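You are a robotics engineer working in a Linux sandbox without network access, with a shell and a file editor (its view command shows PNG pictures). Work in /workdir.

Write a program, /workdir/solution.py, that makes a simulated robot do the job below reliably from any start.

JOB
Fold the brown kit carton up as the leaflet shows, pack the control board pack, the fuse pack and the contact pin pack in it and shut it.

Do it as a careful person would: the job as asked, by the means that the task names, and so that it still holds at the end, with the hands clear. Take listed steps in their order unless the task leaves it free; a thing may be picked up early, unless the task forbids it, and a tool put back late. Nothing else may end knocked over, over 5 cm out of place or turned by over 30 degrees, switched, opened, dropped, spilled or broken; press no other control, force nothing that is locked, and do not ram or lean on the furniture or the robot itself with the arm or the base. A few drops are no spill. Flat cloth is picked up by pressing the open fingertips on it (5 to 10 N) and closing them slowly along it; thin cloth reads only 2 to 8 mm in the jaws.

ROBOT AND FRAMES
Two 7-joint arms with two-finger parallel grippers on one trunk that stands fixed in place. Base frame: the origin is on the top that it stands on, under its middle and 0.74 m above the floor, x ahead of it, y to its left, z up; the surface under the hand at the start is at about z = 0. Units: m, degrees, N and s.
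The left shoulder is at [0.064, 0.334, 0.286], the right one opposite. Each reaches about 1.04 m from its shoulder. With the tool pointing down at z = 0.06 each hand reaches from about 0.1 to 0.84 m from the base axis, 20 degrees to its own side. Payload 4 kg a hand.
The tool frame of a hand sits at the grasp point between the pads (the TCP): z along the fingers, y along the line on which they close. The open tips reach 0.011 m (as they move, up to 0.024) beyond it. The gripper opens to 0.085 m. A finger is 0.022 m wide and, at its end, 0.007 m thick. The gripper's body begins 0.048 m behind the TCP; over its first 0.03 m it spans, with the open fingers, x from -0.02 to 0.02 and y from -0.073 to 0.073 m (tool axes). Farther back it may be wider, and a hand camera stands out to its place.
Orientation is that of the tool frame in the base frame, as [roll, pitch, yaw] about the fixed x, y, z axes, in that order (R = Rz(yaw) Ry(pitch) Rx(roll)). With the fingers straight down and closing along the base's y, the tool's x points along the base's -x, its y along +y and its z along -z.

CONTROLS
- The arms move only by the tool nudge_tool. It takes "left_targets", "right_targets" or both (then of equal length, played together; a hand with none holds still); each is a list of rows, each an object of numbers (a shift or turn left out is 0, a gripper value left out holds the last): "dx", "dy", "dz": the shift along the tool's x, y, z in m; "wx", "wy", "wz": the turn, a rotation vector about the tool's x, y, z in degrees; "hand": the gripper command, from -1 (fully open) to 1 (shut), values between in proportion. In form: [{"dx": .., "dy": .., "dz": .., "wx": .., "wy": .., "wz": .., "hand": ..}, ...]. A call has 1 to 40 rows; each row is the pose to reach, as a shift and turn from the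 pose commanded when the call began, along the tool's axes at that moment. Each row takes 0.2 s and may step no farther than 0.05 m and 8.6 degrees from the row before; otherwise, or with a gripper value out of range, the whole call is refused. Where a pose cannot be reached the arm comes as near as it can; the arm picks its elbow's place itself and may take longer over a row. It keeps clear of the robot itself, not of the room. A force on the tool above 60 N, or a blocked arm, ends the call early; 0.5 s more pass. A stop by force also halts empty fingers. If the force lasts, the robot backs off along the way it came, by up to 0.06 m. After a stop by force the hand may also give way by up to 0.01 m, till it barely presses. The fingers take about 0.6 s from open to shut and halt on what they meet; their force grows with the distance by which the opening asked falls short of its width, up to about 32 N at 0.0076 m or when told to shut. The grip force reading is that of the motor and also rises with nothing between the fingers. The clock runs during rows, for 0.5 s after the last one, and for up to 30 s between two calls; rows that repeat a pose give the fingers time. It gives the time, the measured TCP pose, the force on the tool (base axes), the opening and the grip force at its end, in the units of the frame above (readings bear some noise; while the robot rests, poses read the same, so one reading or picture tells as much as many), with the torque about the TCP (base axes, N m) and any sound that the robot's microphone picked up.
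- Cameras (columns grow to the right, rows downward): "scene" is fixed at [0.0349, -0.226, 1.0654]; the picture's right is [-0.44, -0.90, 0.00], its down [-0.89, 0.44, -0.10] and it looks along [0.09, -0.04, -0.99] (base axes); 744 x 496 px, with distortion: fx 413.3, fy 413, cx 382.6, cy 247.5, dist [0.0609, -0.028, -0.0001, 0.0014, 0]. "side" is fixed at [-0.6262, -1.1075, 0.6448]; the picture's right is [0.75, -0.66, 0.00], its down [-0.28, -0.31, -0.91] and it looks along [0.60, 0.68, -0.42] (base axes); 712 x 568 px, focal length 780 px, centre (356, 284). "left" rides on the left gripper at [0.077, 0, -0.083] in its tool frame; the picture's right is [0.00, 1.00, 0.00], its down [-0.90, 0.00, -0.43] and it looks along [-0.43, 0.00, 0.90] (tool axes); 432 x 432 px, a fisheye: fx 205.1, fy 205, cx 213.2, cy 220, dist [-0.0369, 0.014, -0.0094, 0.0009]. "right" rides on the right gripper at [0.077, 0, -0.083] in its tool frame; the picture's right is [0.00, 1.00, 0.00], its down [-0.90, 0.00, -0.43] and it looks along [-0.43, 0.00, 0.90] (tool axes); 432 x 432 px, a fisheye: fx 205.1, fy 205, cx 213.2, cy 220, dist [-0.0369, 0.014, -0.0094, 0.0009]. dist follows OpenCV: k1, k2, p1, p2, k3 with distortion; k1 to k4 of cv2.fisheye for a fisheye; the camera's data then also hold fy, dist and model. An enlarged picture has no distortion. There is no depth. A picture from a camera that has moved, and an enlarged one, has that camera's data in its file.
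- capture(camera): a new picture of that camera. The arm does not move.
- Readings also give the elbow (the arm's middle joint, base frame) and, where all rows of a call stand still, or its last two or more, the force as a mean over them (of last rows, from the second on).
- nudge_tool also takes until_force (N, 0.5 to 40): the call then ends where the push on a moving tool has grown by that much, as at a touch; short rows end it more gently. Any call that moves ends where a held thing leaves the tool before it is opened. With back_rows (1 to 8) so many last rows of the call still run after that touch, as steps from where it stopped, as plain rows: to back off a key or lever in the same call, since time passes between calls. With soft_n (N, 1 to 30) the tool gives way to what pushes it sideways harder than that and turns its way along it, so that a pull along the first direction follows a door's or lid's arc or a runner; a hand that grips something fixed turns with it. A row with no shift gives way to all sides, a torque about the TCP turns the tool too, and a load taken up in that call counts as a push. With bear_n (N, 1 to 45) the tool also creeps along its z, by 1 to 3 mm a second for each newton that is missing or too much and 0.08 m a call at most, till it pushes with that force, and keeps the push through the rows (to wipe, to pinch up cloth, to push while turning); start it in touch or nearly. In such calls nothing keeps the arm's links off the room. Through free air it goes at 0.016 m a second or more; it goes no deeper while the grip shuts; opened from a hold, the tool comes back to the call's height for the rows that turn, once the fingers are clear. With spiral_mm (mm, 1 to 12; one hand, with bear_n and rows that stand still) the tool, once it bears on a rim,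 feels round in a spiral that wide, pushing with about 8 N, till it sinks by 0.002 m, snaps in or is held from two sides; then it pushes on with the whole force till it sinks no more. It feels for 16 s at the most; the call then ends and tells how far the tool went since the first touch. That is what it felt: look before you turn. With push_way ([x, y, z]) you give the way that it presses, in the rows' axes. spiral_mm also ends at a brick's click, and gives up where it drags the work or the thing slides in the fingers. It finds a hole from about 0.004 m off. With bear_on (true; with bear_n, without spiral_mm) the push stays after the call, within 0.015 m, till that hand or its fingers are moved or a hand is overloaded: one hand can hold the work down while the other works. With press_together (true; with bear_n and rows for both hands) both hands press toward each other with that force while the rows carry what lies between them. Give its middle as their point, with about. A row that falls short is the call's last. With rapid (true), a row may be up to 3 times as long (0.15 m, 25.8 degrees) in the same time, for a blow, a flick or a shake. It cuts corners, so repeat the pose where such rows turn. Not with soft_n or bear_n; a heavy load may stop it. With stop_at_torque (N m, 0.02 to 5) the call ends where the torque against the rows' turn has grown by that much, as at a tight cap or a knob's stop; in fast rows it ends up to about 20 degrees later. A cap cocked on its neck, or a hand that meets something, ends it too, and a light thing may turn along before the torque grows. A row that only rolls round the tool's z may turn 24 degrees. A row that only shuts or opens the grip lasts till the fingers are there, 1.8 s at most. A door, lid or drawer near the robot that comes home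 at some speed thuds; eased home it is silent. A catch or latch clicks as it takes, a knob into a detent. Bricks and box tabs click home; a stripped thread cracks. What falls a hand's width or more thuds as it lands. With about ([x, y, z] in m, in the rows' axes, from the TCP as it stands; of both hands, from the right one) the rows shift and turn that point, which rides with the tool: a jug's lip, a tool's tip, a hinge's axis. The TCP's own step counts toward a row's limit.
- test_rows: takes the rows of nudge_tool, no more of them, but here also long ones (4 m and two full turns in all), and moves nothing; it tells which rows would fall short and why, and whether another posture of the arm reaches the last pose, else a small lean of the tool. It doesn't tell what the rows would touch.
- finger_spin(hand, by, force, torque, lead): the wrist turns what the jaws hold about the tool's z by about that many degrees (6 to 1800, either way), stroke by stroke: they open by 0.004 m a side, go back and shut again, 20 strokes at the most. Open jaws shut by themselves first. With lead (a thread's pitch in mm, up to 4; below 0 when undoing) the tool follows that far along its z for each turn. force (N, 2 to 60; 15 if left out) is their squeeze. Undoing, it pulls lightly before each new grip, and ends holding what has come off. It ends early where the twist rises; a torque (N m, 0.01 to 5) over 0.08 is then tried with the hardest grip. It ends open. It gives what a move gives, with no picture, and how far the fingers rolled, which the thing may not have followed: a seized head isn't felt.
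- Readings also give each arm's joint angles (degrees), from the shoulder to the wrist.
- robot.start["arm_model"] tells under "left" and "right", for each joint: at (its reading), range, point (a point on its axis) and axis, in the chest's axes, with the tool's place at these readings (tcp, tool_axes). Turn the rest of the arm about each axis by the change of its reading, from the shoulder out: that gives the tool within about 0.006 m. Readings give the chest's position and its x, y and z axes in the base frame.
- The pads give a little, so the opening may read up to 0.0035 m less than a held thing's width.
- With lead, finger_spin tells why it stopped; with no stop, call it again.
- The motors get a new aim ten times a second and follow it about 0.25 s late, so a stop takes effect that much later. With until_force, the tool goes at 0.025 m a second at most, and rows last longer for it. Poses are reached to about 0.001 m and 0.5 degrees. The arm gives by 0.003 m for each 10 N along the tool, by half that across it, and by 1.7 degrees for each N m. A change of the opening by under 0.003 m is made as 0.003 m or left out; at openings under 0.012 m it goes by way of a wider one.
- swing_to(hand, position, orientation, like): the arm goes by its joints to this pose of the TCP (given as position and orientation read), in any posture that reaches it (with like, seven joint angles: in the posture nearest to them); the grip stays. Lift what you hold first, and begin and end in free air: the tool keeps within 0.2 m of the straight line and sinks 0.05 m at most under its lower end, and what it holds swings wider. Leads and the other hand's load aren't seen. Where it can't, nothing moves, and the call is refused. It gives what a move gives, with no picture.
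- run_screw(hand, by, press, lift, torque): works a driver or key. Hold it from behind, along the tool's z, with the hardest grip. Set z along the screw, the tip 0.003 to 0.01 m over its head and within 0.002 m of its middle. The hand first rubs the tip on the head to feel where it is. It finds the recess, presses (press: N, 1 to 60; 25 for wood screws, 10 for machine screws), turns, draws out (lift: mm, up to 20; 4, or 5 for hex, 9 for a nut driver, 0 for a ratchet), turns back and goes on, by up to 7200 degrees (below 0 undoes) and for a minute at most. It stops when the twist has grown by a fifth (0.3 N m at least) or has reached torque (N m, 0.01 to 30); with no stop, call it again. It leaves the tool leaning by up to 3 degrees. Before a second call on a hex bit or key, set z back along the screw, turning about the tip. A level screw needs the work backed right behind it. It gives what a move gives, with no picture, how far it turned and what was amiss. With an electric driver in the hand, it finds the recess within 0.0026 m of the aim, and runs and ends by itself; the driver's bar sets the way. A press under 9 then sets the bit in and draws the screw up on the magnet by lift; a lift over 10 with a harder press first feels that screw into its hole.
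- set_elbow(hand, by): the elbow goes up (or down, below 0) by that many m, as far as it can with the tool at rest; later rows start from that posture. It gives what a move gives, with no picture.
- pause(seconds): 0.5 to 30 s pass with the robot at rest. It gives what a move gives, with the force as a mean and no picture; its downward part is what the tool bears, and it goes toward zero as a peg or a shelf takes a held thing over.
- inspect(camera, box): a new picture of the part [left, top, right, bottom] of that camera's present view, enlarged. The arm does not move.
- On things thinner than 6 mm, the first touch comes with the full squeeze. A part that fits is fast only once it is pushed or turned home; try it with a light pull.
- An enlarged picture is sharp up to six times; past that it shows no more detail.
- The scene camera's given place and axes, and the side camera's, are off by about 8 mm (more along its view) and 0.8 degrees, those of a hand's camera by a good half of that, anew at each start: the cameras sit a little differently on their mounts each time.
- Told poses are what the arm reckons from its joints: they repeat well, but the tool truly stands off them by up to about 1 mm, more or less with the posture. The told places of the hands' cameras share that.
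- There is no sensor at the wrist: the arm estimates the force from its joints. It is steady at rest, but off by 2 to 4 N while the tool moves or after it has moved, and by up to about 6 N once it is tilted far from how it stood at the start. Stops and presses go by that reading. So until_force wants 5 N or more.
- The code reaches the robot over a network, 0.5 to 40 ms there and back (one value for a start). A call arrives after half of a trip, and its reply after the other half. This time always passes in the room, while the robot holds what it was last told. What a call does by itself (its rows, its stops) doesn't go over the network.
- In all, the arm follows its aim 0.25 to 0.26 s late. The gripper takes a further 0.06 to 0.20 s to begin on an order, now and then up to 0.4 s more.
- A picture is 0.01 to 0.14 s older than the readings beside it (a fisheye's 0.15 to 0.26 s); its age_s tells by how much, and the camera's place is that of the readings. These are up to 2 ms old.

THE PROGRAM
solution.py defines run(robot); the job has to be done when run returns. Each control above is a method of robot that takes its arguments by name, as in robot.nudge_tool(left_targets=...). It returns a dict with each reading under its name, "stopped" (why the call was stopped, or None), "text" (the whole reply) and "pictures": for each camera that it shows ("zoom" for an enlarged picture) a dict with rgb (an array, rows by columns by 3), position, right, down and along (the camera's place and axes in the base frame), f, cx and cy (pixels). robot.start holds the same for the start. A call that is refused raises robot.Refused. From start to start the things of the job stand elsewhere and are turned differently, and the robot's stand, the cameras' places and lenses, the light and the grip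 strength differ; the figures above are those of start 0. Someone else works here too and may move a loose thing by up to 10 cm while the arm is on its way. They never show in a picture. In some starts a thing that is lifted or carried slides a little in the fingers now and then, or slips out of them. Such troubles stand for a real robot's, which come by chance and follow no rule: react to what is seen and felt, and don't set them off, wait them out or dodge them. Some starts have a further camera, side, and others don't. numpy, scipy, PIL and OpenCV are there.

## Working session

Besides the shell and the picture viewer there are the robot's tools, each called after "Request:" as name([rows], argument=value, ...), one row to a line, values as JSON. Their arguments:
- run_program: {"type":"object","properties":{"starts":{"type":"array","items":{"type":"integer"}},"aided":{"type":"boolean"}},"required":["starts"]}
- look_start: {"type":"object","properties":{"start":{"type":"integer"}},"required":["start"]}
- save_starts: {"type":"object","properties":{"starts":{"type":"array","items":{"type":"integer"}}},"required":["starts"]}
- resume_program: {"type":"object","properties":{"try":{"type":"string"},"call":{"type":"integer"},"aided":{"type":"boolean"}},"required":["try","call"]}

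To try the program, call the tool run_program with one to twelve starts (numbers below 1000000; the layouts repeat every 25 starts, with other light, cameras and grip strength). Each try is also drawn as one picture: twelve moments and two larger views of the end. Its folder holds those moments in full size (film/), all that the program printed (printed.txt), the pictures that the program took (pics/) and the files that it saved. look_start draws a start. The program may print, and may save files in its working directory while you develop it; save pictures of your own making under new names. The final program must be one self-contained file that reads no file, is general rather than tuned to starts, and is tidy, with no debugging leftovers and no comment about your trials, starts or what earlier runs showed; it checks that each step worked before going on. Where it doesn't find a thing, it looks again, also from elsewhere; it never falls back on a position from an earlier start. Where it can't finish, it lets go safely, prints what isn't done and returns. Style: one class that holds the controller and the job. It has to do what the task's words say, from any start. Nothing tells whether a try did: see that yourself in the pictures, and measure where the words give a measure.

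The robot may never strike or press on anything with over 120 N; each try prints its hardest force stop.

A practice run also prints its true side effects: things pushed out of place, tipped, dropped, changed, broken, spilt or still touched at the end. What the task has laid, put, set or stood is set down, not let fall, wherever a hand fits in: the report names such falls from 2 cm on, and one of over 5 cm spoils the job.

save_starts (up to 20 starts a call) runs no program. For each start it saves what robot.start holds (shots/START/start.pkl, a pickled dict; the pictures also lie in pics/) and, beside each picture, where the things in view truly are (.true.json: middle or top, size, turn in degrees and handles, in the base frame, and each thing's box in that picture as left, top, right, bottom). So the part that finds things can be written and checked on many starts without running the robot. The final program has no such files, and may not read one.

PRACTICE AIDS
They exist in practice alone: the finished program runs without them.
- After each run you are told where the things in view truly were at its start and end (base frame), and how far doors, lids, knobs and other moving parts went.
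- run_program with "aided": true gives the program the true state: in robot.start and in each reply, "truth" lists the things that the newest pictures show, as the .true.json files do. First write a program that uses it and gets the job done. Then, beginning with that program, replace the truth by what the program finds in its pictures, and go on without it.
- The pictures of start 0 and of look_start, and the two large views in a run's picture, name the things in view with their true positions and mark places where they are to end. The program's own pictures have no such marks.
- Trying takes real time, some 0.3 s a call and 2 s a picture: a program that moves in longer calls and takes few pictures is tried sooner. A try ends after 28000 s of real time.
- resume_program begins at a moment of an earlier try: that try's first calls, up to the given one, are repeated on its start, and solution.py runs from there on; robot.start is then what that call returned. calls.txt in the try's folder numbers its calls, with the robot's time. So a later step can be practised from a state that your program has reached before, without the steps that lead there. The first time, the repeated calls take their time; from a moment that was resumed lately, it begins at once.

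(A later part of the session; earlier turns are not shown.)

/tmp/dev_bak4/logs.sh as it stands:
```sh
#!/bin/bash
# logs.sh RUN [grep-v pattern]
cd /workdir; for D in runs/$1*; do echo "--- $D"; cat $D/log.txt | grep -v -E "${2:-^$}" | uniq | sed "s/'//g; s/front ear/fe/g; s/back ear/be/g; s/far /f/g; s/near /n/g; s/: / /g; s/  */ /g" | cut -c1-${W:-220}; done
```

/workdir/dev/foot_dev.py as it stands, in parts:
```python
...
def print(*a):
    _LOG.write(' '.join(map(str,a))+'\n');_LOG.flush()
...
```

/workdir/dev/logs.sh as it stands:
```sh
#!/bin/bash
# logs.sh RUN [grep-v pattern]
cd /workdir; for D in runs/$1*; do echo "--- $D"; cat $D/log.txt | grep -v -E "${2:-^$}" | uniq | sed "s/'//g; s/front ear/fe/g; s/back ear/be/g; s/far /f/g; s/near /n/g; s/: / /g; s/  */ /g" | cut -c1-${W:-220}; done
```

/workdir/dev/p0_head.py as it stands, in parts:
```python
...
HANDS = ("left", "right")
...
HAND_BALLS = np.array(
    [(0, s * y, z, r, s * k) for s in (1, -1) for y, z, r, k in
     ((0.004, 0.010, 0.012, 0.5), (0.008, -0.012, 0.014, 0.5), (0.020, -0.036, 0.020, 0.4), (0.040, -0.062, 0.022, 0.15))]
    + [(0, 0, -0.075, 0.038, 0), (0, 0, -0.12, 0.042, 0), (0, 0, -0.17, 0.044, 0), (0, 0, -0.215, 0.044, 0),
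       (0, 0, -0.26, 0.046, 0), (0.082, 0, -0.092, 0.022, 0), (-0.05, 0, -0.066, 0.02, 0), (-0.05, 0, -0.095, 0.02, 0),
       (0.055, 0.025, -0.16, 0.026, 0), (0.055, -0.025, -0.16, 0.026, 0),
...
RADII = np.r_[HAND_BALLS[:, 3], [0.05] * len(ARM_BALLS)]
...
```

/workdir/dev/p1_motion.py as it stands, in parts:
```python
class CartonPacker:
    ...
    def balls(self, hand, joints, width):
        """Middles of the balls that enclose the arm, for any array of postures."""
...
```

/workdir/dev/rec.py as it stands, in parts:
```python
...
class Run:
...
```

```bash
cd /workdir; for s in 26 30 34; do W=170 dev/logs.sh 066_start$s 'REFUSED' | awk '/== inner/{f=1} f' | awk '!/ track .*err \[[^]]*\] [-0-9.]* *$/' | head -34; echo; done
```

```text
#220 t468 c46 == inner l 0.0 -0.1 u c1.1 pin 0.00,0.09 0.3 -0.0 v c0.5
#250 t519 c48 moved5 [ 0.238 -0.072] 11 err [ 0.3 -1.5] -0.5 {inner (38, 32)} 
#250 t519 c48 == inner l 0.0 0.0 v c0.4
 w l [ -0.6 -153.5 9.3] lag [-0.6 -0.4 0.1] F [-1. 2. 2.] 60 [1, 13, 32]
 w l [ 0.6 -130.7 28.1] lag [ 0.5 -0.6 0.3] F [-2. -2. 2.] 60 [1, 14, 35]
 w l [ 0.1 -108.3 37. ] lag [ 0. -0.4 0.5] F [-3. -2. 4.] 61 [0, 24, 56]
 w l [ 0.3 -131.2 22.2] lag [ 0.3 -0.2 -0.3] F [-4. -1. 3.] 12 [3, 24, 55]
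 w l [ 0.4 -130.2 22.3] lag [ 0.4 0.7 -0.1] F [-4. 3. 3.] 3 [3, 26, 61]
 w l [ 0.2 -126.4 17.5] lag [0.2 0.4 3.8] F [-1. 7. 10.] 3 [0, 17, 90]
 w l [ -0.2 -134. 19. ] lag [-0.1 0.8 -1. ] F [-1. 1. 2.] 3 [1, 16, 61]
 w l [ -0. -135.4 19.9] lag [-0. -0.4 -0.2] F [-2. -0. 3.] 40 [1, 13, 50]
 w l [ -0.4 -148.7 84.8] lag [-0.4 -0. 0.2] F [-1. -0. 0.] 40 [1, 13, 50]
#275 t542 c49 track [ 0.238 -0.072] 11 err [ 0.1 -0.7] -0.0 {inner (60, 50)} 
#275 t542 c49 == front l 0.0 -0.1 u c0.5
#291 t576 c49 track [ 0.238 -0.072] 11 err [0.2 0.3] -0.3 {front (48, 48)} 
#291 t576 c50 == rim r 0.0 -0.1 v c0.8 pin 0.00,0.15 -0.3 0.0 v c0.8
 #309 nudge_tool [heard click, click]
#317 t617 c50 TROUBLE the tabs of the front wall do not click into their slots
#327 t629 c59 TRACK FAILED the carton does not look as it should
#327 t629 c59 BADVISION moved33 [ 0.24 -0.075] 11 err [-6.4 34.2] 0.3 {front (49, 89), rim (4, 91), inner (60, 88)} shots6
#327 t629 c59 == rim r -0.0 -0.1 v c0.8 pin 0.00,0.15 -0.3 -0.0 v c0.8
#348 t668 c60 TROUBLE the tabs of the front wall do not click into their slots
#352 t670 c60 track [ 0.243 -0.077] 12 err [-1.8 0.4] -0.0 {rim (92, 92)} 
#352 t670 c61 == rim r 0.0 -0.1 v c0.7 pin 0.00,0.15 -0.3 -0.0 v c0.7
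#373 t702 c61 TROUBLE the tabs of the front wall do not click into their slots
#377 t704 c61 track [ 0.246 -0.08 ] 12 err [-1. 0.2] -0.0 {rim (92, 94)} 
#377 t704 c62 == rim r -0.0 -0.1 v c0.7 pin 0.00,0.15 0.0 0.0 v c0.7
#398 t736 c62 TROUBLE the tabs of the front wall do not click into their slots
#402 t739 c63 track [ 0.249 -0.085] 12 err [-1.3 0.8] 0.2 {rim (92, 95)} 
#402 t739 c63 == rim r 0.0 -0.1 v c0.7 pin 0.00,0.15 0.0 0.0 v c0.6
#423 t770 c64 TROUBLE the tabs of the front wall do not click into their slots
#427 t772 c64 moved5 [ 0.251 -0.089] 13 err [-0.1 -0.5] -0.1 {rim (92, 95)} 
#427 t772 c64 == rim r 0.0 -0.1 v c0.7 pin 0.00,0.15 0.0 0.0 v c0.6
#448 t804 c65 TROUBLE the tabs of the front wall do not click into their slots

#231 t442 c56 == inner l 0.0 -0.1 u c0.5 pin 0.00,0.09 0.5 -0.0 v c1.6
#261 t493 c57 track [ 0.238 -0.071] -1 err [-0.1 -0.2] -0.0 {inner (38, 27)} 
#261 t493 c57 == inner l 0.0 0.0 v c0.4
 w l [ -0.3 -153.1 9.6] lag [-0.3 -0. 0.3] F [ 1. -1. 1.] 60 [1, 17, 27]
 w l [ 0.4 -130.3 28.1] lag [ 0.4 -0.2 0.3] F [ 0. -3. 0.] 60 [2, 19, 30]
 w l [ -0.6 -108.9 37.4] lag [-0.6 -1. 0.9] F [-1. -6. 3.] 61 [2, 31, 47]
 w l [ 0.5 -131.5 22.7] lag [ 0.4 -0.5 0.2] F [ 1. -1. 3.] 12 [4, 30, 46]
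 w l [ 0.1 -129.8 22.3] lag [ 0.2 1.1 -0.1] F [1. 1. 5.] 3 [3, 33, 53]
 w l [ 0.1 -126.4 17.6] lag [0.1 0.6 3.8] F [-0. 3. 10.] 3 [0, 23, 84]
 w l [ -0.2 -133.7 19.4] lag [-0. 1. -0.6] F [1. 2. 1.] 3 [2, 20, 56]
 w l [ 0.1 -135.2 20.5] lag [ 0.1 -0.2 0.4] F [ 0. -1. 0.] 40 [1, 17, 47]
 w l [ -0.5 -148.7 85.5] lag [-0.5 -0. 0.9] F [-0. -1. -0.] 40 [1, 17, 47]
#286 t517 c57 track [ 0.238 -0.071] -1 err [-0.4 -0.2] 0.0 {inner (62, 47)} 
#286 t517 c58 == front l 0.0 -0.1 u c0.4
#291 t525 c58 track [ 0.238 -0.071] -1 err [0.1 0.2] 0.3 {inner (62, 47)} 
#302 t551 c58 track [ 0.238 -0.071] -1 err [-0.3 -0.5] -0.0 {front (49, 48), inner (61, 47)} 
#302 t551 c59 == rim l 0.0 -0.1 v c0.4
 #309 nudge_tool [heard click, click]
#317 t582 c59 TROUBLE the tabs of the front wall do not click into their slots
#327 t597 c68 TRACK FAILED the carton does not look as it should
#327 t597 c68 BADVISION moved27 [ 0.238 -0.076] -1 err [-0.4 32.1] 0.2 {front (50, 89), rim (4, 88), inner (61, 91), fside (84, 89)} shots6
#327 t597 c69 == rim l 0.0 -0.1 v c0.4 pin 0.00,0.15 0.5 -0.0 v c1.2
#348 t637 c69 TROUBLE the tabs of the front wall do not click into their slots
#352 t640 c69 track [ 0.239 -0.08 ] -1 err [-0.8 -0.9] -0.0 {rim (88, 92)} 
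#352 t640 c70 == rim l -0.0 -0.1 v c0.3 pin 0.00,0.15 0.5 -0.0 v c1.1
#373 t671 c70 TROUBLE the tabs of the front wall do not click into their slots
#377 t674 c70 track [ 0.239 -0.083] -1 err [-0.2 -0.6] 0.0 {rim (87, 94)} 
#377 t674 c71 == rim l -0.0 -0.1 v c0.3 pin 0.00,0.15 0.5 -0.0 v c1.1
#398 t705 c71 TROUBLE the tabs of the front wall do not click into their slots
#402 t708 c72 track [ 0.24 -0.087] -0 err [-0.4 -1. ] -0.2 {rim (87, 95)} 
#402 t708 c72 == rim l 0.0 -0.1 v c0.3 pin 0.00,0.15 0.5 -0.0 v c1.1
#423 t739 c73 TROUBLE the tabs of the front wall do not click into their slots
#427 t741 c73 moved5 [ 0.241 -0.091] -0 err [ 0.5 -1.4] -0.2 {rim (86, 95)} 
#427 t741 c73 == rim l 0.0 -0.1 v c0.3 pin 0.00,0.15 0.5 -0.0 v c1.1

#203 t424 c36 == inner l 0.0 -0.2 u c0.8 pin 0.00,0.15 0.5 -0.0 v c1.3
#228 t469 c37 track [ 0.265 -0.105] 6 err [1. 1.5] -0.3 {rim (6, 44), inner (47, 6)} 
#228 t469 c37 == inner l 0.0 0.0 v c0.4
#232 t476 c37 track [ 0.265 -0.105] 6 err [1. 1.3] -0.2 {rim (5, 44), inner (45, 6)} 
 w l [ 0. -153.3 9.2] lag [ 0. -0.3 -0.2] F [0. 0. 0.] 61 [1, 44, 6]
 w l [ 0.7 -129.9 28.1] lag [0.6 0.2 0.2] F [ 1. -1. -1.] 61 [1, 44, 6]
 w l [ -0.4 -108. 37. ] lag [-0.4 -0.1 0.4] F [ 0. -3. 1.] 61 [1, 67, 10]
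 w l [ -0. -131.4 22.7] lag [-0.1 -0.5 0.2] F [ 0. -0. 0.] 12 [2, 66, 11]
 w l [ 0. -127.2 21.6] lag [ 0. 3.4 -0.8] F [-0. 5. 1.] 3 [1, 72, 16]
 w l [ -0.4 -124.1 19.7] lag [-0.5 2.8 6. ] F [-4. 10. 14.] 3 [0, 62, 46]
 w l [ -0.2 -132.4 19.7] lag [-0.1 2.3 -0.3] F [-0. 3. 2.] 3 [0, 50, 27]
 w l [ 0.1 -134.7 20.5] lag [0.2 0.3 0.4] F [ 1. -0. 0.] 40 [0, 44, 23]
 w l [ -0.8 -148.7 84.5] lag [-0.7 0. -0.1] F [ 1. 1. -1.] 40 [0, 44, 23]
#253 t494 c38 track [ 0.266 -0.105] 6 err [0.8 1.9] -0.1 {rim (4, 44), inner (62, 23)} 
#253 t494 c38 == front l 0.0 -0.1 u c0.4
#258 t502 c39 track [ 0.266 -0.105] 6 err [0.5 2.9] -0.5 {rim (4, 44), inner (62, 23)} 
#268 t528 c39 track [ 0.266 -0.104] 6 err [1.4 2. ] 0.1 {front (50, 51), rim (4, 44), inner (62, 23)} 
#268 t528 c39 == rim l 0.0 -0.1 v c0.4
#271 t534 c39 track [ 0.266 -0.104] 6 err [1.6 2.1] 0.1 {rim (4, 44), inner (62, 23)} 
 #276 nudge_tool [stopped in row 5 (right hand) the force on the tool passed its limit at 60 N (the readings are from after the stop); the commanded pose is now the measu
 #276 t547 c39 l tip [ 1.3 -55.2 12.2] lag [0. 0. 0.] F [-0. 2. 2.] w 0.0 SHORT
#276 t547 c39 TROUBLE a hand was stopped on its way
#280 t551 c40 moved24 [ 0.27 -0.127] 6 err [1.3 1.5] -0.0 {front (60, 51), rim (1, 55), inner (58, 34)} 
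#280 t551 c40 == rim l 0.0 -0.1 v c0.4 pin 0.00,0.15 0.5 -0.0 v c1.3
#285 t556 c40 track [ 0.27 -0.127] 6 err [1.3 0.7] 0.1 {rim (1, 55), inner (58, 34)} 
#290 t560 c41 track [ 0.27 -0.127] 6 err [1.1 1.8] -0.1 {rim (1, 55), inner (58, 34)} 
#302 t585 c41 TROUBLE the tabs of the front wall do not click into their slots
#306 t588 c41 track [ 0.272 -0.131] 6 err [1.5 1.3] 0.3 {front (58, 51), rim (2, 55), inner (58, 59)} 
#306 t588 c42 == rim l 0.0 -0.1 v c0.3 pin 0.00,0.15 0.5 -0.0 v c1.3
#310 t591 c42 track [ 0.272 -0.131] 6 err [1.1 1.5] 0.1 {rim (2, 55)} 
#315 t595 c42 track [ 0.272 -0.131] 6 err [1.1 1.7] 0.0 {rim (2, 55)} 
#327 t619 c42 TROUBLE the tabs of the front wall do not click into their slots
#337 t633 c49 track [ 0.272 -0.131] 6 err [0.4 1. ] 0.3 {front (39, 30), rim (0, 55), inner (58, 59)} shots6
#337 t633 c50 == rim l 0.0 -0.1 v c0.4 pin 0.00,0.15 0.5 -0.0 v c1.4
```

```bash
cd /workdir; grep -h "out of reach" runs/06[3-6]*/log.txt | cut -c1-330; W=170 dev/logs.sh 066_start29 'REFUSED' | awk '/== inner/{f=1} f' | awk '!/ track .*err \[[^]]*\] [-0-9.]* *$/' | grep -v '^ w' | tail -32;  W=170 dev/logs.sh 066_start32 'REFUSED' | awk '!/ track .*err \[[^]]*\] [-0-9.]* *$/' | grep -v '^ w'
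```

```text
  #278 nudge_tool ['left hand out of reach, approached as far as the arm can: row 6 (row 6: the arm would meet the other arm; short by 0.002 m and 3.0 degrees)', 'the left forearm leant on something, up to 4 N']
 #212 swing_to [stopped (right hand) the force on the tool passed its limit at 66 N (the readings are from after the stop); the commanded pose is now the measured one]
#218 t433 c46 moved48 [0.188 0.087] 8 err [0.9 1.1] 0.3 
#218 t433 c46 == inner r 0.0 -0.4 u c1.6 pin 0.00,0.15 0.5 0.0 u c1.2
#238 t474 c47 track [0.188 0.084] 8 err [-0.8 2.2] 0.2 {inner (44, 44)} 
#238 t474 c48 == inner r -0.2 0.0 v c1.5
#264 t499 c48 track [0.188 0.084] 8 err [-0.4 0. ] 0.5 {inner (64, 55)} 
#264 t499 c49 == front r 0.0 -0.4 u c1.0
#280 t533 c49 track [0.189 0.083] 8 err [-0.8 0.4] 0.3 {front (51, 51)} 
#280 t533 c49 == rim r 0.0 -0.1 v c0.3
 #289 nudge_tool [heard click, click]
#294 t557 c50 track [0.189 0.087] 8 err [-0.8 0.2] 0.4 {front (89, 90), rim (85, 82), inner (95, 97)} 
#295 t557 c51 == flap l -0.0 0.1 u c1.0 pin 0.00,0.05 0.3 0.0 v c0.3
#322 t622 c54 moved17 [0.187 0.104] 8 err [-0.8 -1. ] 0.2 {flap (42, 38)} 
#323 t625 c55 == flap l -0.0 0.1 u c0.6 pin 0.00,0.05 0.3 0.0 v c0.3
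#327 t627 c55 moved9 [0.188 0.095] 8 err [ 0.1 -1.8] 0.3 
#339 t647 c56 track [0.188 0.098] 8 err [-0.4 -0.7] 0.4 {flap (53, 51)} 
#339 t647 c56 == nwing l -0.1 -0.0 v c0.3 pin 0.05,0.21 -0.5 -0.0 u c0.6
#364 t693 c58 track [0.188 0.097] 8 err [0.4 1.1] -0.2 {nwing (87, 88)} 
#364 t693 c58 == fwing l 0.1 -0.0 v c0.5 pin -0.05,0.18 0.4 0.4 v c2.2
#423 t785 c60 TROUBLE the edge of a panel does not come up
 #424 nudge_tool [the right wrist leant on something, up to 32 N, stopped in row 2 (left hand) the arm was blocked (hand on the other arm); the commanded pose is now the 
 #424 t786 c60 l tip [ -2.7 193. 47.8] lag [0. 0. 0.] F [-2. 2. -2.] w 0.0 SHORT
#427 t788 c60 track [0.189 0.101] 8 err [ 0.2 -1.4] 0.4 {fwing (1, 0)} 
#427 t788 c60 == fwing l 0.1 -0.0 v c0.2 pin -0.05,0.18 0.4 0.4 v c2.0
#448 t823 c61 track [0.189 0.101] 8 err [ 0.2 -1. ] -0.1 {fwing (89, 87)} 
#448 t823 c62 == back r 0.0 -0.3 u c1.2 pin -0.05,-0.01 0.2 -0.2 v c0.8
#472 t864 c63 moved6 [0.189 0.105] 10 err [1.2 1.3] -0.0 {back (34, 35)} 
#472 t864 c65 station lid [0.24 0.155] 0 
#486 t892 c66 moved10 [0.226 0.148] 0 err [0.3 1.7] 0.3 
#495 t899 c67 moved5 [0.233 0.153] 2 err [0.2 0.9] 0.1 
Stopped, since there is no place where both hands reach the carton. Not done making room to shut the carton, packing the control board pack, packing the fuse pack, packin
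#497 t916 c82 END
--- runs/066_start32
#25 t54 c15 survey [ 0.193 -0.024] -35 err [-0.4 -0.6] -0.0 shots11
#25 t54 c18 station fside [ 0.24 -0.075] 0 
 pack err board left [-2.6 0.6] -1.5
#38 t88 c18 aside board [0.26 0.51]
#51 t118 c19 aside fuse [ 0.26 -0.51]
#64 t138 c19 aside pin [ 0.14 -0.57]
#75 t162 c20 moved28 [ 0.222 -0.076] -14 err [-0.1 0.1] 0.1 
#84 t174 c21 moved9 [ 0.235 -0.073] -5 err [-0.2 -0.1] 0.3 
#93 t183 c24 == fside r 0.1 -0.0 v c0.4 pin -0.06,0.00 0.5 -0.0 u c1.0
#115 t230 c24 track [ 0.239 -0.076] -1 err [-0.4 -2. ] 0.1 {fside (89, 89), ffe (-29, -27), fbe (-28, -27)} 
#115 t230 c26 == nside l -0.1 0.0 v c1.2 pin 0.06,0.00 -0.4 -0.4 v c2.2
#137 t275 c27 track [ 0.241 -0.075] -1 err [-1. -1.3] 0.0 {nside (90, 89), nfe (-29, -27), nbe (-30, -27)} 
#137 t275 c28 == ffe r 0.0 0.0 v c0.8 pin 0.00,0.10 0.0 0.0 v c0.3
#154 t302 c29 track [ 0.241 -0.075] -1 err [ 0.2 -0.4] 0.1 {ffe (85, 84)} 
#154 t302 c30 == fbe r 0.0 0.0 v c0.4 pin -0.03,-0.04 0.3 -0.0 v c0.3
#171 t329 c31 track [ 0.241 -0.076] -1 err [ 0.1 -0.5] 0.1 {fside (91, 84), fbe (85, 84)} 
#171 t329 c32 == nfe l 0.0 0.0 v c0.4 pin 0.03,0.04 -0.4 0.4 v c0.9
#177 t338 c33 track [ 0.241 -0.076] -1 err [-0.8 -0.3] 0.1 {fside (91, 84)} 
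#182 t342 c33 track [ 0.241 -0.076] -1 err [-0.9 -1.1] -0.0 {fside (91, 84)} 
#188 t357 c33 track [ 0.241 -0.076] -1 err [-1. 0.4] 0.1 {fside (91, 84), nfe (85, 84)} 
#188 t357 c34 == nbe l -0.2 0.0 v c1.6 pin 0.00,-0.10 -0.3 0.0 v c0.7
#206 t383 c35 track [ 0.241 -0.076] -1 err [-1.3 -1.6] -0.0 {nbe (82, 85)} 
#207 t383 c35 == inner l 0.0 -0.1 u c0.5 pin 0.00,0.09 0.5 -0.0 v c1.6
#235 t432 c36 track [ 0.241 -0.074] -2 err [ 0.7 -1.3] -0.5 {inner (40, 34)} 
#235 t432 c36 == inner l 0.0 0.0 v c0.4
#260 t455 c37 track [ 0.242 -0.074] -2 err [ 0.8 -0.8] -0.1 {inner (60, 54)} 
#260 t455 c37 == front l 0.0 -0.1 u c0.4
#276 t489 c38 track [ 0.241 -0.073] -2 err [2.1 0.2] 0.2 {front (48, 48)} 
#276 t489 c38 == rim l 0.0 -0.1 v c0.4
 #284 nudge_tool [heard click, click]
#290 t514 c39 track [ 0.242 -0.076] -2 err [1.7 0.1] -0.1 {front (89, 89), rim (85, 82), inner (95, 97)} 
#291 t514 c41 == flap l -0.0 0.4 u c1.4 pin 0.00,0.05 -0.2 0.2 v c0.4
#313 t558 c42 track [ 0.243 -0.078] -1 err [-0.2 -0.1] 0.2 {flap (56, 56)} 
#313 t558 c43 == nwing r -0.1 0.0 v c0.4 pin 0.05,0.21 -0.5 0.0 u c0.6
#335 t602 c44 track [ 0.243 -0.078] -1 err [-0.5 -0.3] 0.1 {nwing (90, 87)} 
#335 t602 c45 == fwing r 0.1 -0.0 v c0.5 pin -0.05,0.18 0.4 0.4 v c1.9
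#361 t658 c46 track [ 0.243 -0.078] -1 err [ 0.9 -0.5] 0.2 {fwing (89, 87)} 
#361 t658 c48 == back l 0.0 -0.3 u c1.1 pin -0.05,-0.04 0.4 -0.4 v c1.5
#385 t698 c49 track [ 0.245 -0.081] -3 err [0.9 0.1] 0.5 {back (40, 37)} 
#403 t728 c50 packed board [-35. -15.]
 pack err fuse right [-2.2 -3.8] -0.5
#419 t758 c50 packed fuse [31. 42.]
 pack err pin scene [-0.5 0.9] -2.1
#442 t792 c51 packed pin [ 37. -25.]
#442 t792 c51 == lid l -0.2 -0.3 v c2.0 pin 0.03,-0.08 -0.4 0.6 u c0.6
#465 t842 c52 track [ 0.245 -0.084] -3 err [-0.7 -0.8] 0.2 {back (89, 87), lid (90, 93), flap (91, 86)} 
#468 t844 c52 END
```

```bash
cd /workdir/dev; export OMP_NUM_THREADS=1 OPENBLAS_NUM_THREADS=1; python3 - <<'E'
from rec import *
R=Run('066_start38'); d=R.d
for r in R.records[-3:]:
    for x in r['shots'][:2]:
        q={h:np.radians(x['joints'][h]) for h in HANDS}; B={h:d.balls(h,q[h],x['widths'][h]) for h in HANDS}
        D=np.linalg.norm(B['left'][:,None]-B['right'][None],axis=-1)-RADII[:,None]-RADII[None]
        i,j=np.unravel_index(D.argmin(),D.shape); print(x['n'],x['joints'],D.min().round(3),i,j,len(HAND_BALLS))
E
grep -n "278 \|27[0-9] " ../runs/066_start38/calls.txt | head -20
```

```text
262 {'left': [53.3, 21.5, -1.9, 126.2, 5.2, 35.5, 31.6], 'right': [42.5, 35.1, 0.6, 131.3, 1.4, 29.6, -44.5]} 0.078 17 12 20
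263 {'left': [53.3, 21.5, -1.9, 126.2, 5.2, 35.5, 31.6], 'right': [42.5, 35.1, 0.6, 131.3, 1.4, 29.6, -44.5]} 0.078 17 12 20
266 {'left': [56.3, 22.2, 1.2, 126.5, -0.6, 31.5, -53.6], 'right': [42.5, 35.1, 0.6, 131.3, 1.4, 29.6, -44.5]} 0.094 16 29 20
267 {'left': [56.3, 22.2, 1.2, 126.5, -0.6, 31.5, -53.6], 'right': [42.5, 35.1, 0.6, 131.3, 1.4, 29.6, -44.5]} 0.094 16 29 20
281 {'left': [70.8, 27.5, 9.1, 107.8, 3.3, 57.6, -63.8], 'right': [-1.7, 28.7, -58.5, 123.9, 24.3, 59.2, -73.8]} -0.008 29 29 20
282 {'left': [70.8, 27.5, 9.1, 107.8, 3.3, 57.6, -63.8], 'right': [-1.7, 28.7, -58.5, 123.9, 24.3, 59.2, -73.8]} -0.008 29 29 20
270:270 483.7 s nudge_tool
271:271 483.8 s capture
272:272 485.1 s nudge_tool
273:273 485.1 s capture
274:274 486.5 s nudge_tool
275:275 486.5 s capture
276:276 487.6 s nudge_tool
277:277 487.7 s capture
278:278 489.4 s nudge_tool
279:279 490.8 s nudge_tool
```

```bash
cd /workdir/dev; ls; wc -l p0_head.py p1_motion.py p2_vision.py p3_job.py foot_dev.py; cat p0_head.py; cat ed.py; cat t.py; cat t0.py; cat mk.sh
```

```text
blank.png
col.py
common.py
e1.py
ed.py
fake.py
foot_dev.py
kin.py
lib0.py
log.sh
logs.sh
maps.py
mk.sh
p0_head.py
p1_motion.py
p2_vision.py
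p3_job.py
rec.py
s1.png
s2.png
sheet.py
t.py
t0.py
t2.py
tt.py
v1.py
v2.py
v3.py
v4.py
w1.py
w2.py
why.py
zs.py
   258 p0_head.py
   396 p1_motion.py
   359 p2_vision.py
   739 p3_job.py
   131 foot_dev.py
  1883 total
"""Folds the kit carton up as its leaflet shows, packs the three packs in it and shuts it."""
import re
from collections import namedtuple
from functools import partial
from itertools import product

import cv2
import numpy as np
from scipy.optimize import least_squares
from scipy.spatial import cKDTree
from scipy.spatial.transform import Rotation

HANDS = ("left", "right")
OTHER = {"left": "right", "right": "left"}
UP = np.array([0.0, 0.0, 1.0])
WIDE = 0.085                                    # full opening of a gripper
FINGER_WIDTH, FINGER_THICK = 0.022, 0.007
CARD = 0.003                                    # thickness of the card
FAIR = 4.0                                      # plans that cost less keep well clear of limits and things
KINDS = UNKNOWN, TABLE, BROWN, WHITE, BY_ARM, PINK, GREEN, BLUE = range(8)   # what a pixel shows


def _both_halves(half):
    return half + [(-u, v) for u, v in reversed(half)]


def _blank():
    """The flat blank in mm; u runs across it, v from the front wall to the lid.

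    For each panel: its parent, a point of its crease, the way from the crease outward, its outline.
    """
    def strip(parent, way, half):
        return parent, (0, half[0][1]), (0, way), _both_halves(half)

    panels = {
        "floor": (None, (0, 0), (0, 1), _both_halves([(91.5, -76.7), (91.5, 76.7)])),
        "front": strip("floor", -1, [(93, -76.7), (93, -124.7)]),
        "rim": strip("front", -1, [(88.7, -124.7), (88.7, -131.2)]),
        "inner": strip("rim", -1, [(88.5, -131.2), (85.7, -176.2), (68, -176.2), (66, -179.5),
                                   (35, -179.5), (33, -176.2)]),
        "back": strip("floor", 1, [(91.5, 76.7), (91.5, 124.5)]),
        "lid": strip("back", 1, [(87.3, 124.5), (87.3, 267.6)]),
        "flap": strip("lid", 1, [(82, 267.6), (70.7, 307)]),
    }
    for sign, end in ((1, "far"), (-1, "near")):
        for name, parent, crease, way, outline in (
            ("side", "floor", (91.5, 0), (1, 0), [(91.5, -73.5), (139.5, -73.5), (139.5, 73.5), (91.5, 73.5)]),
            ("front ear", end + " side", (116, -73.3), (0, -1),
             [(94.6, -73.3), (137.5, -73.3), (137.5, -111.5), (127.5, -131.7), (94.6, -131.7)]),
            ("back ear", end + " side", (116, 73.3), (0, 1),
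             [(94.6, 73.3), (137.5, 73.3), (137.5, 107.5), (127.5, 127.5), (94.6, 127.5)]),
            ("wing", "lid", (87, 210), (1, 0),
             [(87, 131), (95, 132.5), (103, 138), (112, 148), (120, 160), (127, 175), (127, 245.5), (87, 260)]),
        ):
            panels[f"{end} {name}"] = (parent, (sign * crease[0], crease[1]), (sign * way[0], way[1]),
                                       [(sign * u, v) for u, v in outline])
    return panels


Panel = namedtuple("Panel", "parent crease way outline")
PANELS = {name: Panel(parent, np.array([*crease, 0.0]) / 1000, np.array([*way, 0.0]),
                      np.array([(u, v, 0.0) for u, v in outline]) / 1000)
          for name, (parent, crease, way, outline) in _blank().items()}

# The packs in the order of packing: colour; length, width and height; where each goes in the carton (u, v);
# and whether it lies there with its length across, in which case it is gripped by its ends.
Pack = namedtuple("Pack", "kind size place across")
PACKS = {"control board pack": Pack(GREEN, (0.085, 0.056, 0.020), (-0.035, -0.013), False),
         "fuse pack": Pack(PINK, (0.060, 0.040, 0.018), (0.033, 0.045), True),
         "contact pin pack": Pack(BLUE, (0.065, 0.036, 0.018), (0.037, -0.020), False)}
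LEAFLET = np.array([(0, -0.21, 0), (0, 0.21, 0), (0.135, 0.21, 0.265), (0.135, -0.21, 0.265)])   # its leaning face

CELL = 0.005                                    # the map of the table
MAP = np.stack(np.meshgrid(np.arange(-0.4, 0.7, CELL), np.arange(-0.9, 0.9, CELL), 0.0, indexing="ij"), -1)[:, :, 0]

# Balls round a hand, in its tool frame: x, y, z, radius, and the share of the opening that adds to y.
HAND_BALLS = np.array(
    [(0, s * y, z, r, s * k) for s in (1, -1) for y, z, r, k in
     ((0.004, 0.010, 0.012, 0.5), (0.008, -0.012, 0.014, 0.5), (0.020, -0.036, 0.020, 0.4), (0.040, -0.062, 0.022, 0.15))]
    + [(0, 0, -0.075, 0.038, 0), (0, 0, -0.12, 0.042, 0), (0, 0, -0.17, 0.044, 0), (0, 0, -0.215, 0.044, 0),
       (0, 0, -0.26, 0.046, 0), (0.082, 0, -0.092, 0.022, 0), (-0.05, 0, -0.066, 0.02, 0), (-0.05, 0, -0.095, 0.02, 0),
       (0.055, 0.025, -0.16, 0.026, 0), (0.055, -0.025, -0.16, 0.026, 0),
       (0.02, 0, 0.008, 0.03, 0), (-0.02, 0, 0.008, 0.03, 0)])
FINGER_BALLS, LOAD_BALLS = [0, 1, 4, 5], [len(HAND_BALLS) - 2, len(HAND_BALLS) - 1]
ARM_BALLS = [(1, 3, k) for k in (0.3, 0.48, 0.66, 0.84, 1.0)] + [(3, 5, k) for k in (0.2, 0.4, 0.6, 0.8, 1.0)]
RADII = np.r_[HAND_BALLS[:, 3], [0.05] * len(ARM_BALLS)]

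Step = namedtuple("Step", "pose width")                  # a tool pose and the opening that goes with it
Stroke = namedtuple("Stroke", "steps pace hold", defaults=[0])   # steps played in one go, then a rest in s
Move = namedtuple("Move", "hand steps cost tag")         # one way to do a stroke
Plan = namedtuple("Plan", "move joints balls cost")      # that way, with the arm's postures along it
# A two-handed step: the ways to do it, the ways to hold the carton meanwhile, the panels that it moves,
# and whether the carton is held by its rim.
Work = namedtuple("Work", "moves pins moving by_rim", defaults=[(), False])
# A fold: its crease, the works that can make it, how one is played, the angles that it leaves, the least that will do.
Fold = namedtuple("Fold", "name works play after least")
# A picture: the camera's name, pose and lens; each pixel's colour and kind.
View = namedtuple("View", "camera pose lens colours kinds")
LID = ("back", "lid", "flap", "far wing", "near wing")
FRONT = ("front", "rim", "inner")


class Stuck(Exception):
    """A step of the job cannot be done."""


def unit(v):
    v = np.asarray(v, float)
    return v / np.linalg.norm(v, axis=-1, keepdims=True)


def turn(axis, degrees):
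    x, y, z = axis
    cross = np.array([[0, -z, y], [z, 0, -x], [-y, x, 0]]) / np.sqrt(x * x + y * y + z * z)
    return np.eye(3) + np.sin(np.radians(degrees)) * cross + (1 - np.cos(np.radians(degrees))) * cross @ cross


def frame(axes, origin):
    pose = np.eye(4)
    pose[:3, :3], pose[:3, 3] = axes, origin
    return pose


def apply(pose, points):
    return np.asarray(points, float) @ pose[:3, :3].T + pose[:3, 3]


def moved(step, shift):
    return Step(frame(step.pose[:3, :3], step.pose[:3, 3] + shift), step.width)


def tool_axes(closing, lean=(0, 0, 0)):
    """Fingers down and closing along `closing`; then the wrist leans along `lean`, by its length in degrees."""
    y = unit(closing)
    axes = np.column_stack([np.cross(y, -UP), y, -UP])
    size = np.linalg.norm(lean)
    return turn(np.cross(UP, lean), size) @ axes if size > 1e-9 else axes


def tip_length(width):
    """How far the fingertips reach beyond the TCP at this opening."""
    return 0.024 - 0.057 * (1 - np.sqrt(1 - (width / 0.114 - 0.087) ** 2))


def tip_at(point, axes, width=0.0):
    return Step(frame(axes, np.asarray(point) - tip_length(width) * axes[:, 2]), width)


def tip_of(step):
    return apply(step.pose, (0, 0, tip_length(step.width)))


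def tip_corner(axes, toward):
    """From the middle of the shut fingertips to their edge or corner that reaches farthest that way."""
    share = np.clip(unit(toward) @ axes[:, :2] / 0.05, -1, 1)
    return axes[:, :2] @ (share * (FINGER_WIDTH / 2, FINGER_THICK))


def open_tip(axes, finger, toward):
    """From the middle between the wide open fingertips to the point of the one on the `finger` side
    that reaches farthest that way."""
    side = np.sign(axes[:, 1] @ finger)
    corners = np.array([(x, side * (WIDE / 2 + y), z) for x in (-0.01, 0.01) for y, z in ((0, 0), (0.007, 0), (0.0115, -0.003))]) @ axes.T
    reach = corners @ unit(toward)
    return corners[reach > reach.max() - 0.0005].mean(0)


def move_of(hand, strokes, cost):
    strokes = [Stroke(*stroke) for stroke in strokes]
    return Move(hand, [step for stroke in strokes for step in stroke.steps], cost, strokes)


def steps_between(a, b, length, degrees=7.0):
    """Even steps from a to b (without a), with the fingertips on a straight line."""
    spin = Rotation.from_matrix(a.pose[:3, :3].T @ b.pose[:3, :3]).as_rotvec()
    start, end = tip_of(a), tip_of(b)
    count = int(max(np.linalg.norm(end - start) / length, np.degrees(np.linalg.norm(spin)) / degrees) - 1e-6) + 1
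    return [tip_at(start + k * (end - start), a.pose[:3, :3] @ Rotation.from_rotvec(k * spin).as_matrix(),
                   a.width + k * (b.width - a.width)) for k in np.arange(1, count + 1) / count]


def on_table(x, y, yaw):
    return frame(turn(UP, yaw), (x, y, 0))


def shifted(pose, x, y, yaw):
    """A pose turned about its own origin and shifted, both in the plane of the table."""
    return frame(turn(UP, yaw) @ pose[:3, :3], pose[:3, 3] + (x, y, 0))


def turn_between(a, b):
    spin = b[:3, :3] @ a[:3, :3].T
    return np.degrees(np.arctan2(spin[1, 0], spin[0, 0]))


def apart(a, b, lever=0.15):
    """How far two poses on the table differ, in m; a turn counts with this lever."""
    return max(np.linalg.norm((a - b)[:2, 3]), lever * np.radians(abs(turn_between(a, b))))


def toward(a, b, share):
    return shifted(a, *(share * (b - a)[:2, 3]), share * turn_between(a, b))


def poses_between(a, b, count):
    return [toward(a, b, share) for share in np.linspace(0, 1, count)]


def panel_pose(name, angles):
    """Takes a panel's points in the flat blank to where they are with the creases at these angles."""
    panel = PANELS[name]
    if panel.parent is None:
        return np.eye(4)
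    fold = turn((panel.way[1], -panel.way[0], 0), angles.get(name, 0.0))
    return panel_pose(panel.parent, angles) @ frame(fold, panel.crease - fold @ panel.crease)


def rectangle(length, width, height):
    return np.array([(1, 1, 2), (-1, 1, 2), (-1, -1, 2), (1, -1, 2)]) * (length, width, height) / 2


def border(outline, pitch):
    """Points about `pitch` apart round an outline."""
    return np.concatenate([np.linspace(a, b, int(np.linalg.norm(b - a) / pitch) + 1, endpoint=False)
                           for a, b in zip(outline, np.roll(outline, -1, axis=0))])


def fill(outline, pitch):
    """Points about `pitch` apart over a flat convex outline."""
    middle = np.mean(outline, axis=0)
    rings = int(np.linalg.norm(outline - middle, axis=1).max() / pitch) + 1
    return np.concatenate([middle[None]] + [border(middle + k * (outline - middle), pitch) for k in np.arange(1, rings + 1) / rings])


def cells(points):
    """The map's cells under these points."""
    index = np.round((np.asarray(points)[..., :2] - MAP[0, 0, :2]) / CELL).astype(int)
    return tuple(np.moveaxis(np.clip(index, 0, np.array(MAP.shape[:2]) - 1), -1, 0))


def distance_in(area):
    """For each cell of the map, how far it lies inside the area."""
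    return CELL * cv2.distanceTransform(area.astype(np.uint8), cv2.DIST_L2, 5)


def sample(picture, pixels):
    pixels = np.clip(pixels, -9, 9999).astype(np.float32)
    if picture.dtype == np.float32:
        return cv2.remap(picture, pixels, None, cv2.INTER_LINEAR)
    column, row = np.moveaxis(np.round(pixels).astype(int), -1, 0)
    inside = (row >= 0) & (row < picture.shape[0]) & (column >= 0) & (column < picture.shape[1])
    return picture[row * inside, column * inside] * inside


OUTLINES = {name: border(panel.outline, 0.007) for name, panel in PANELS.items()}
SURFACES = {name: fill(panel.outline, 0.014) for name, panel in PANELS.items()}


def sub(f,a,b,n=1):
    s=open(f).read(); assert s.count(a)>=1,(f,a); open(f,'w').write(s.replace(a,b) if n==0 else s.replace(a,b,n))
def between(f,a,b,new):
    s=open(f).read(); i=s.index(a); j=s.index(b,i) if b else len(s); open(f,'w').write(s[:i]+new+s[j:])
H,M,V,J,D=['/workdir/dev/'+f for f in('p0_head.py','p1_motion.py','p2_vision.py','p3_job.py','foot_dev.py')]
def trial(d):
    def watch(s,st):
        if s.now=='near side' and s.carton[0,3]<0.175 and len(st.steps)>20 and not getattr(s,'w1',0):
            s.w1=1; return 1,['near side','near front ear','near back ear']
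        if s.works=='pinch_works': return 5,['front','rim','inner']
    d.watch=watch
    d.run()
def trial(d): d.run()
#!/bin/bash
cd /workdir; cat dev/p0_head.py dev/p1_motion.py $(ls dev/p2_vision.py 2>/dev/null) dev/p3_job.py dev/foot_dev.py dev/${1:-t.py} > solution.py; python3 -m py_compile solution.py
```

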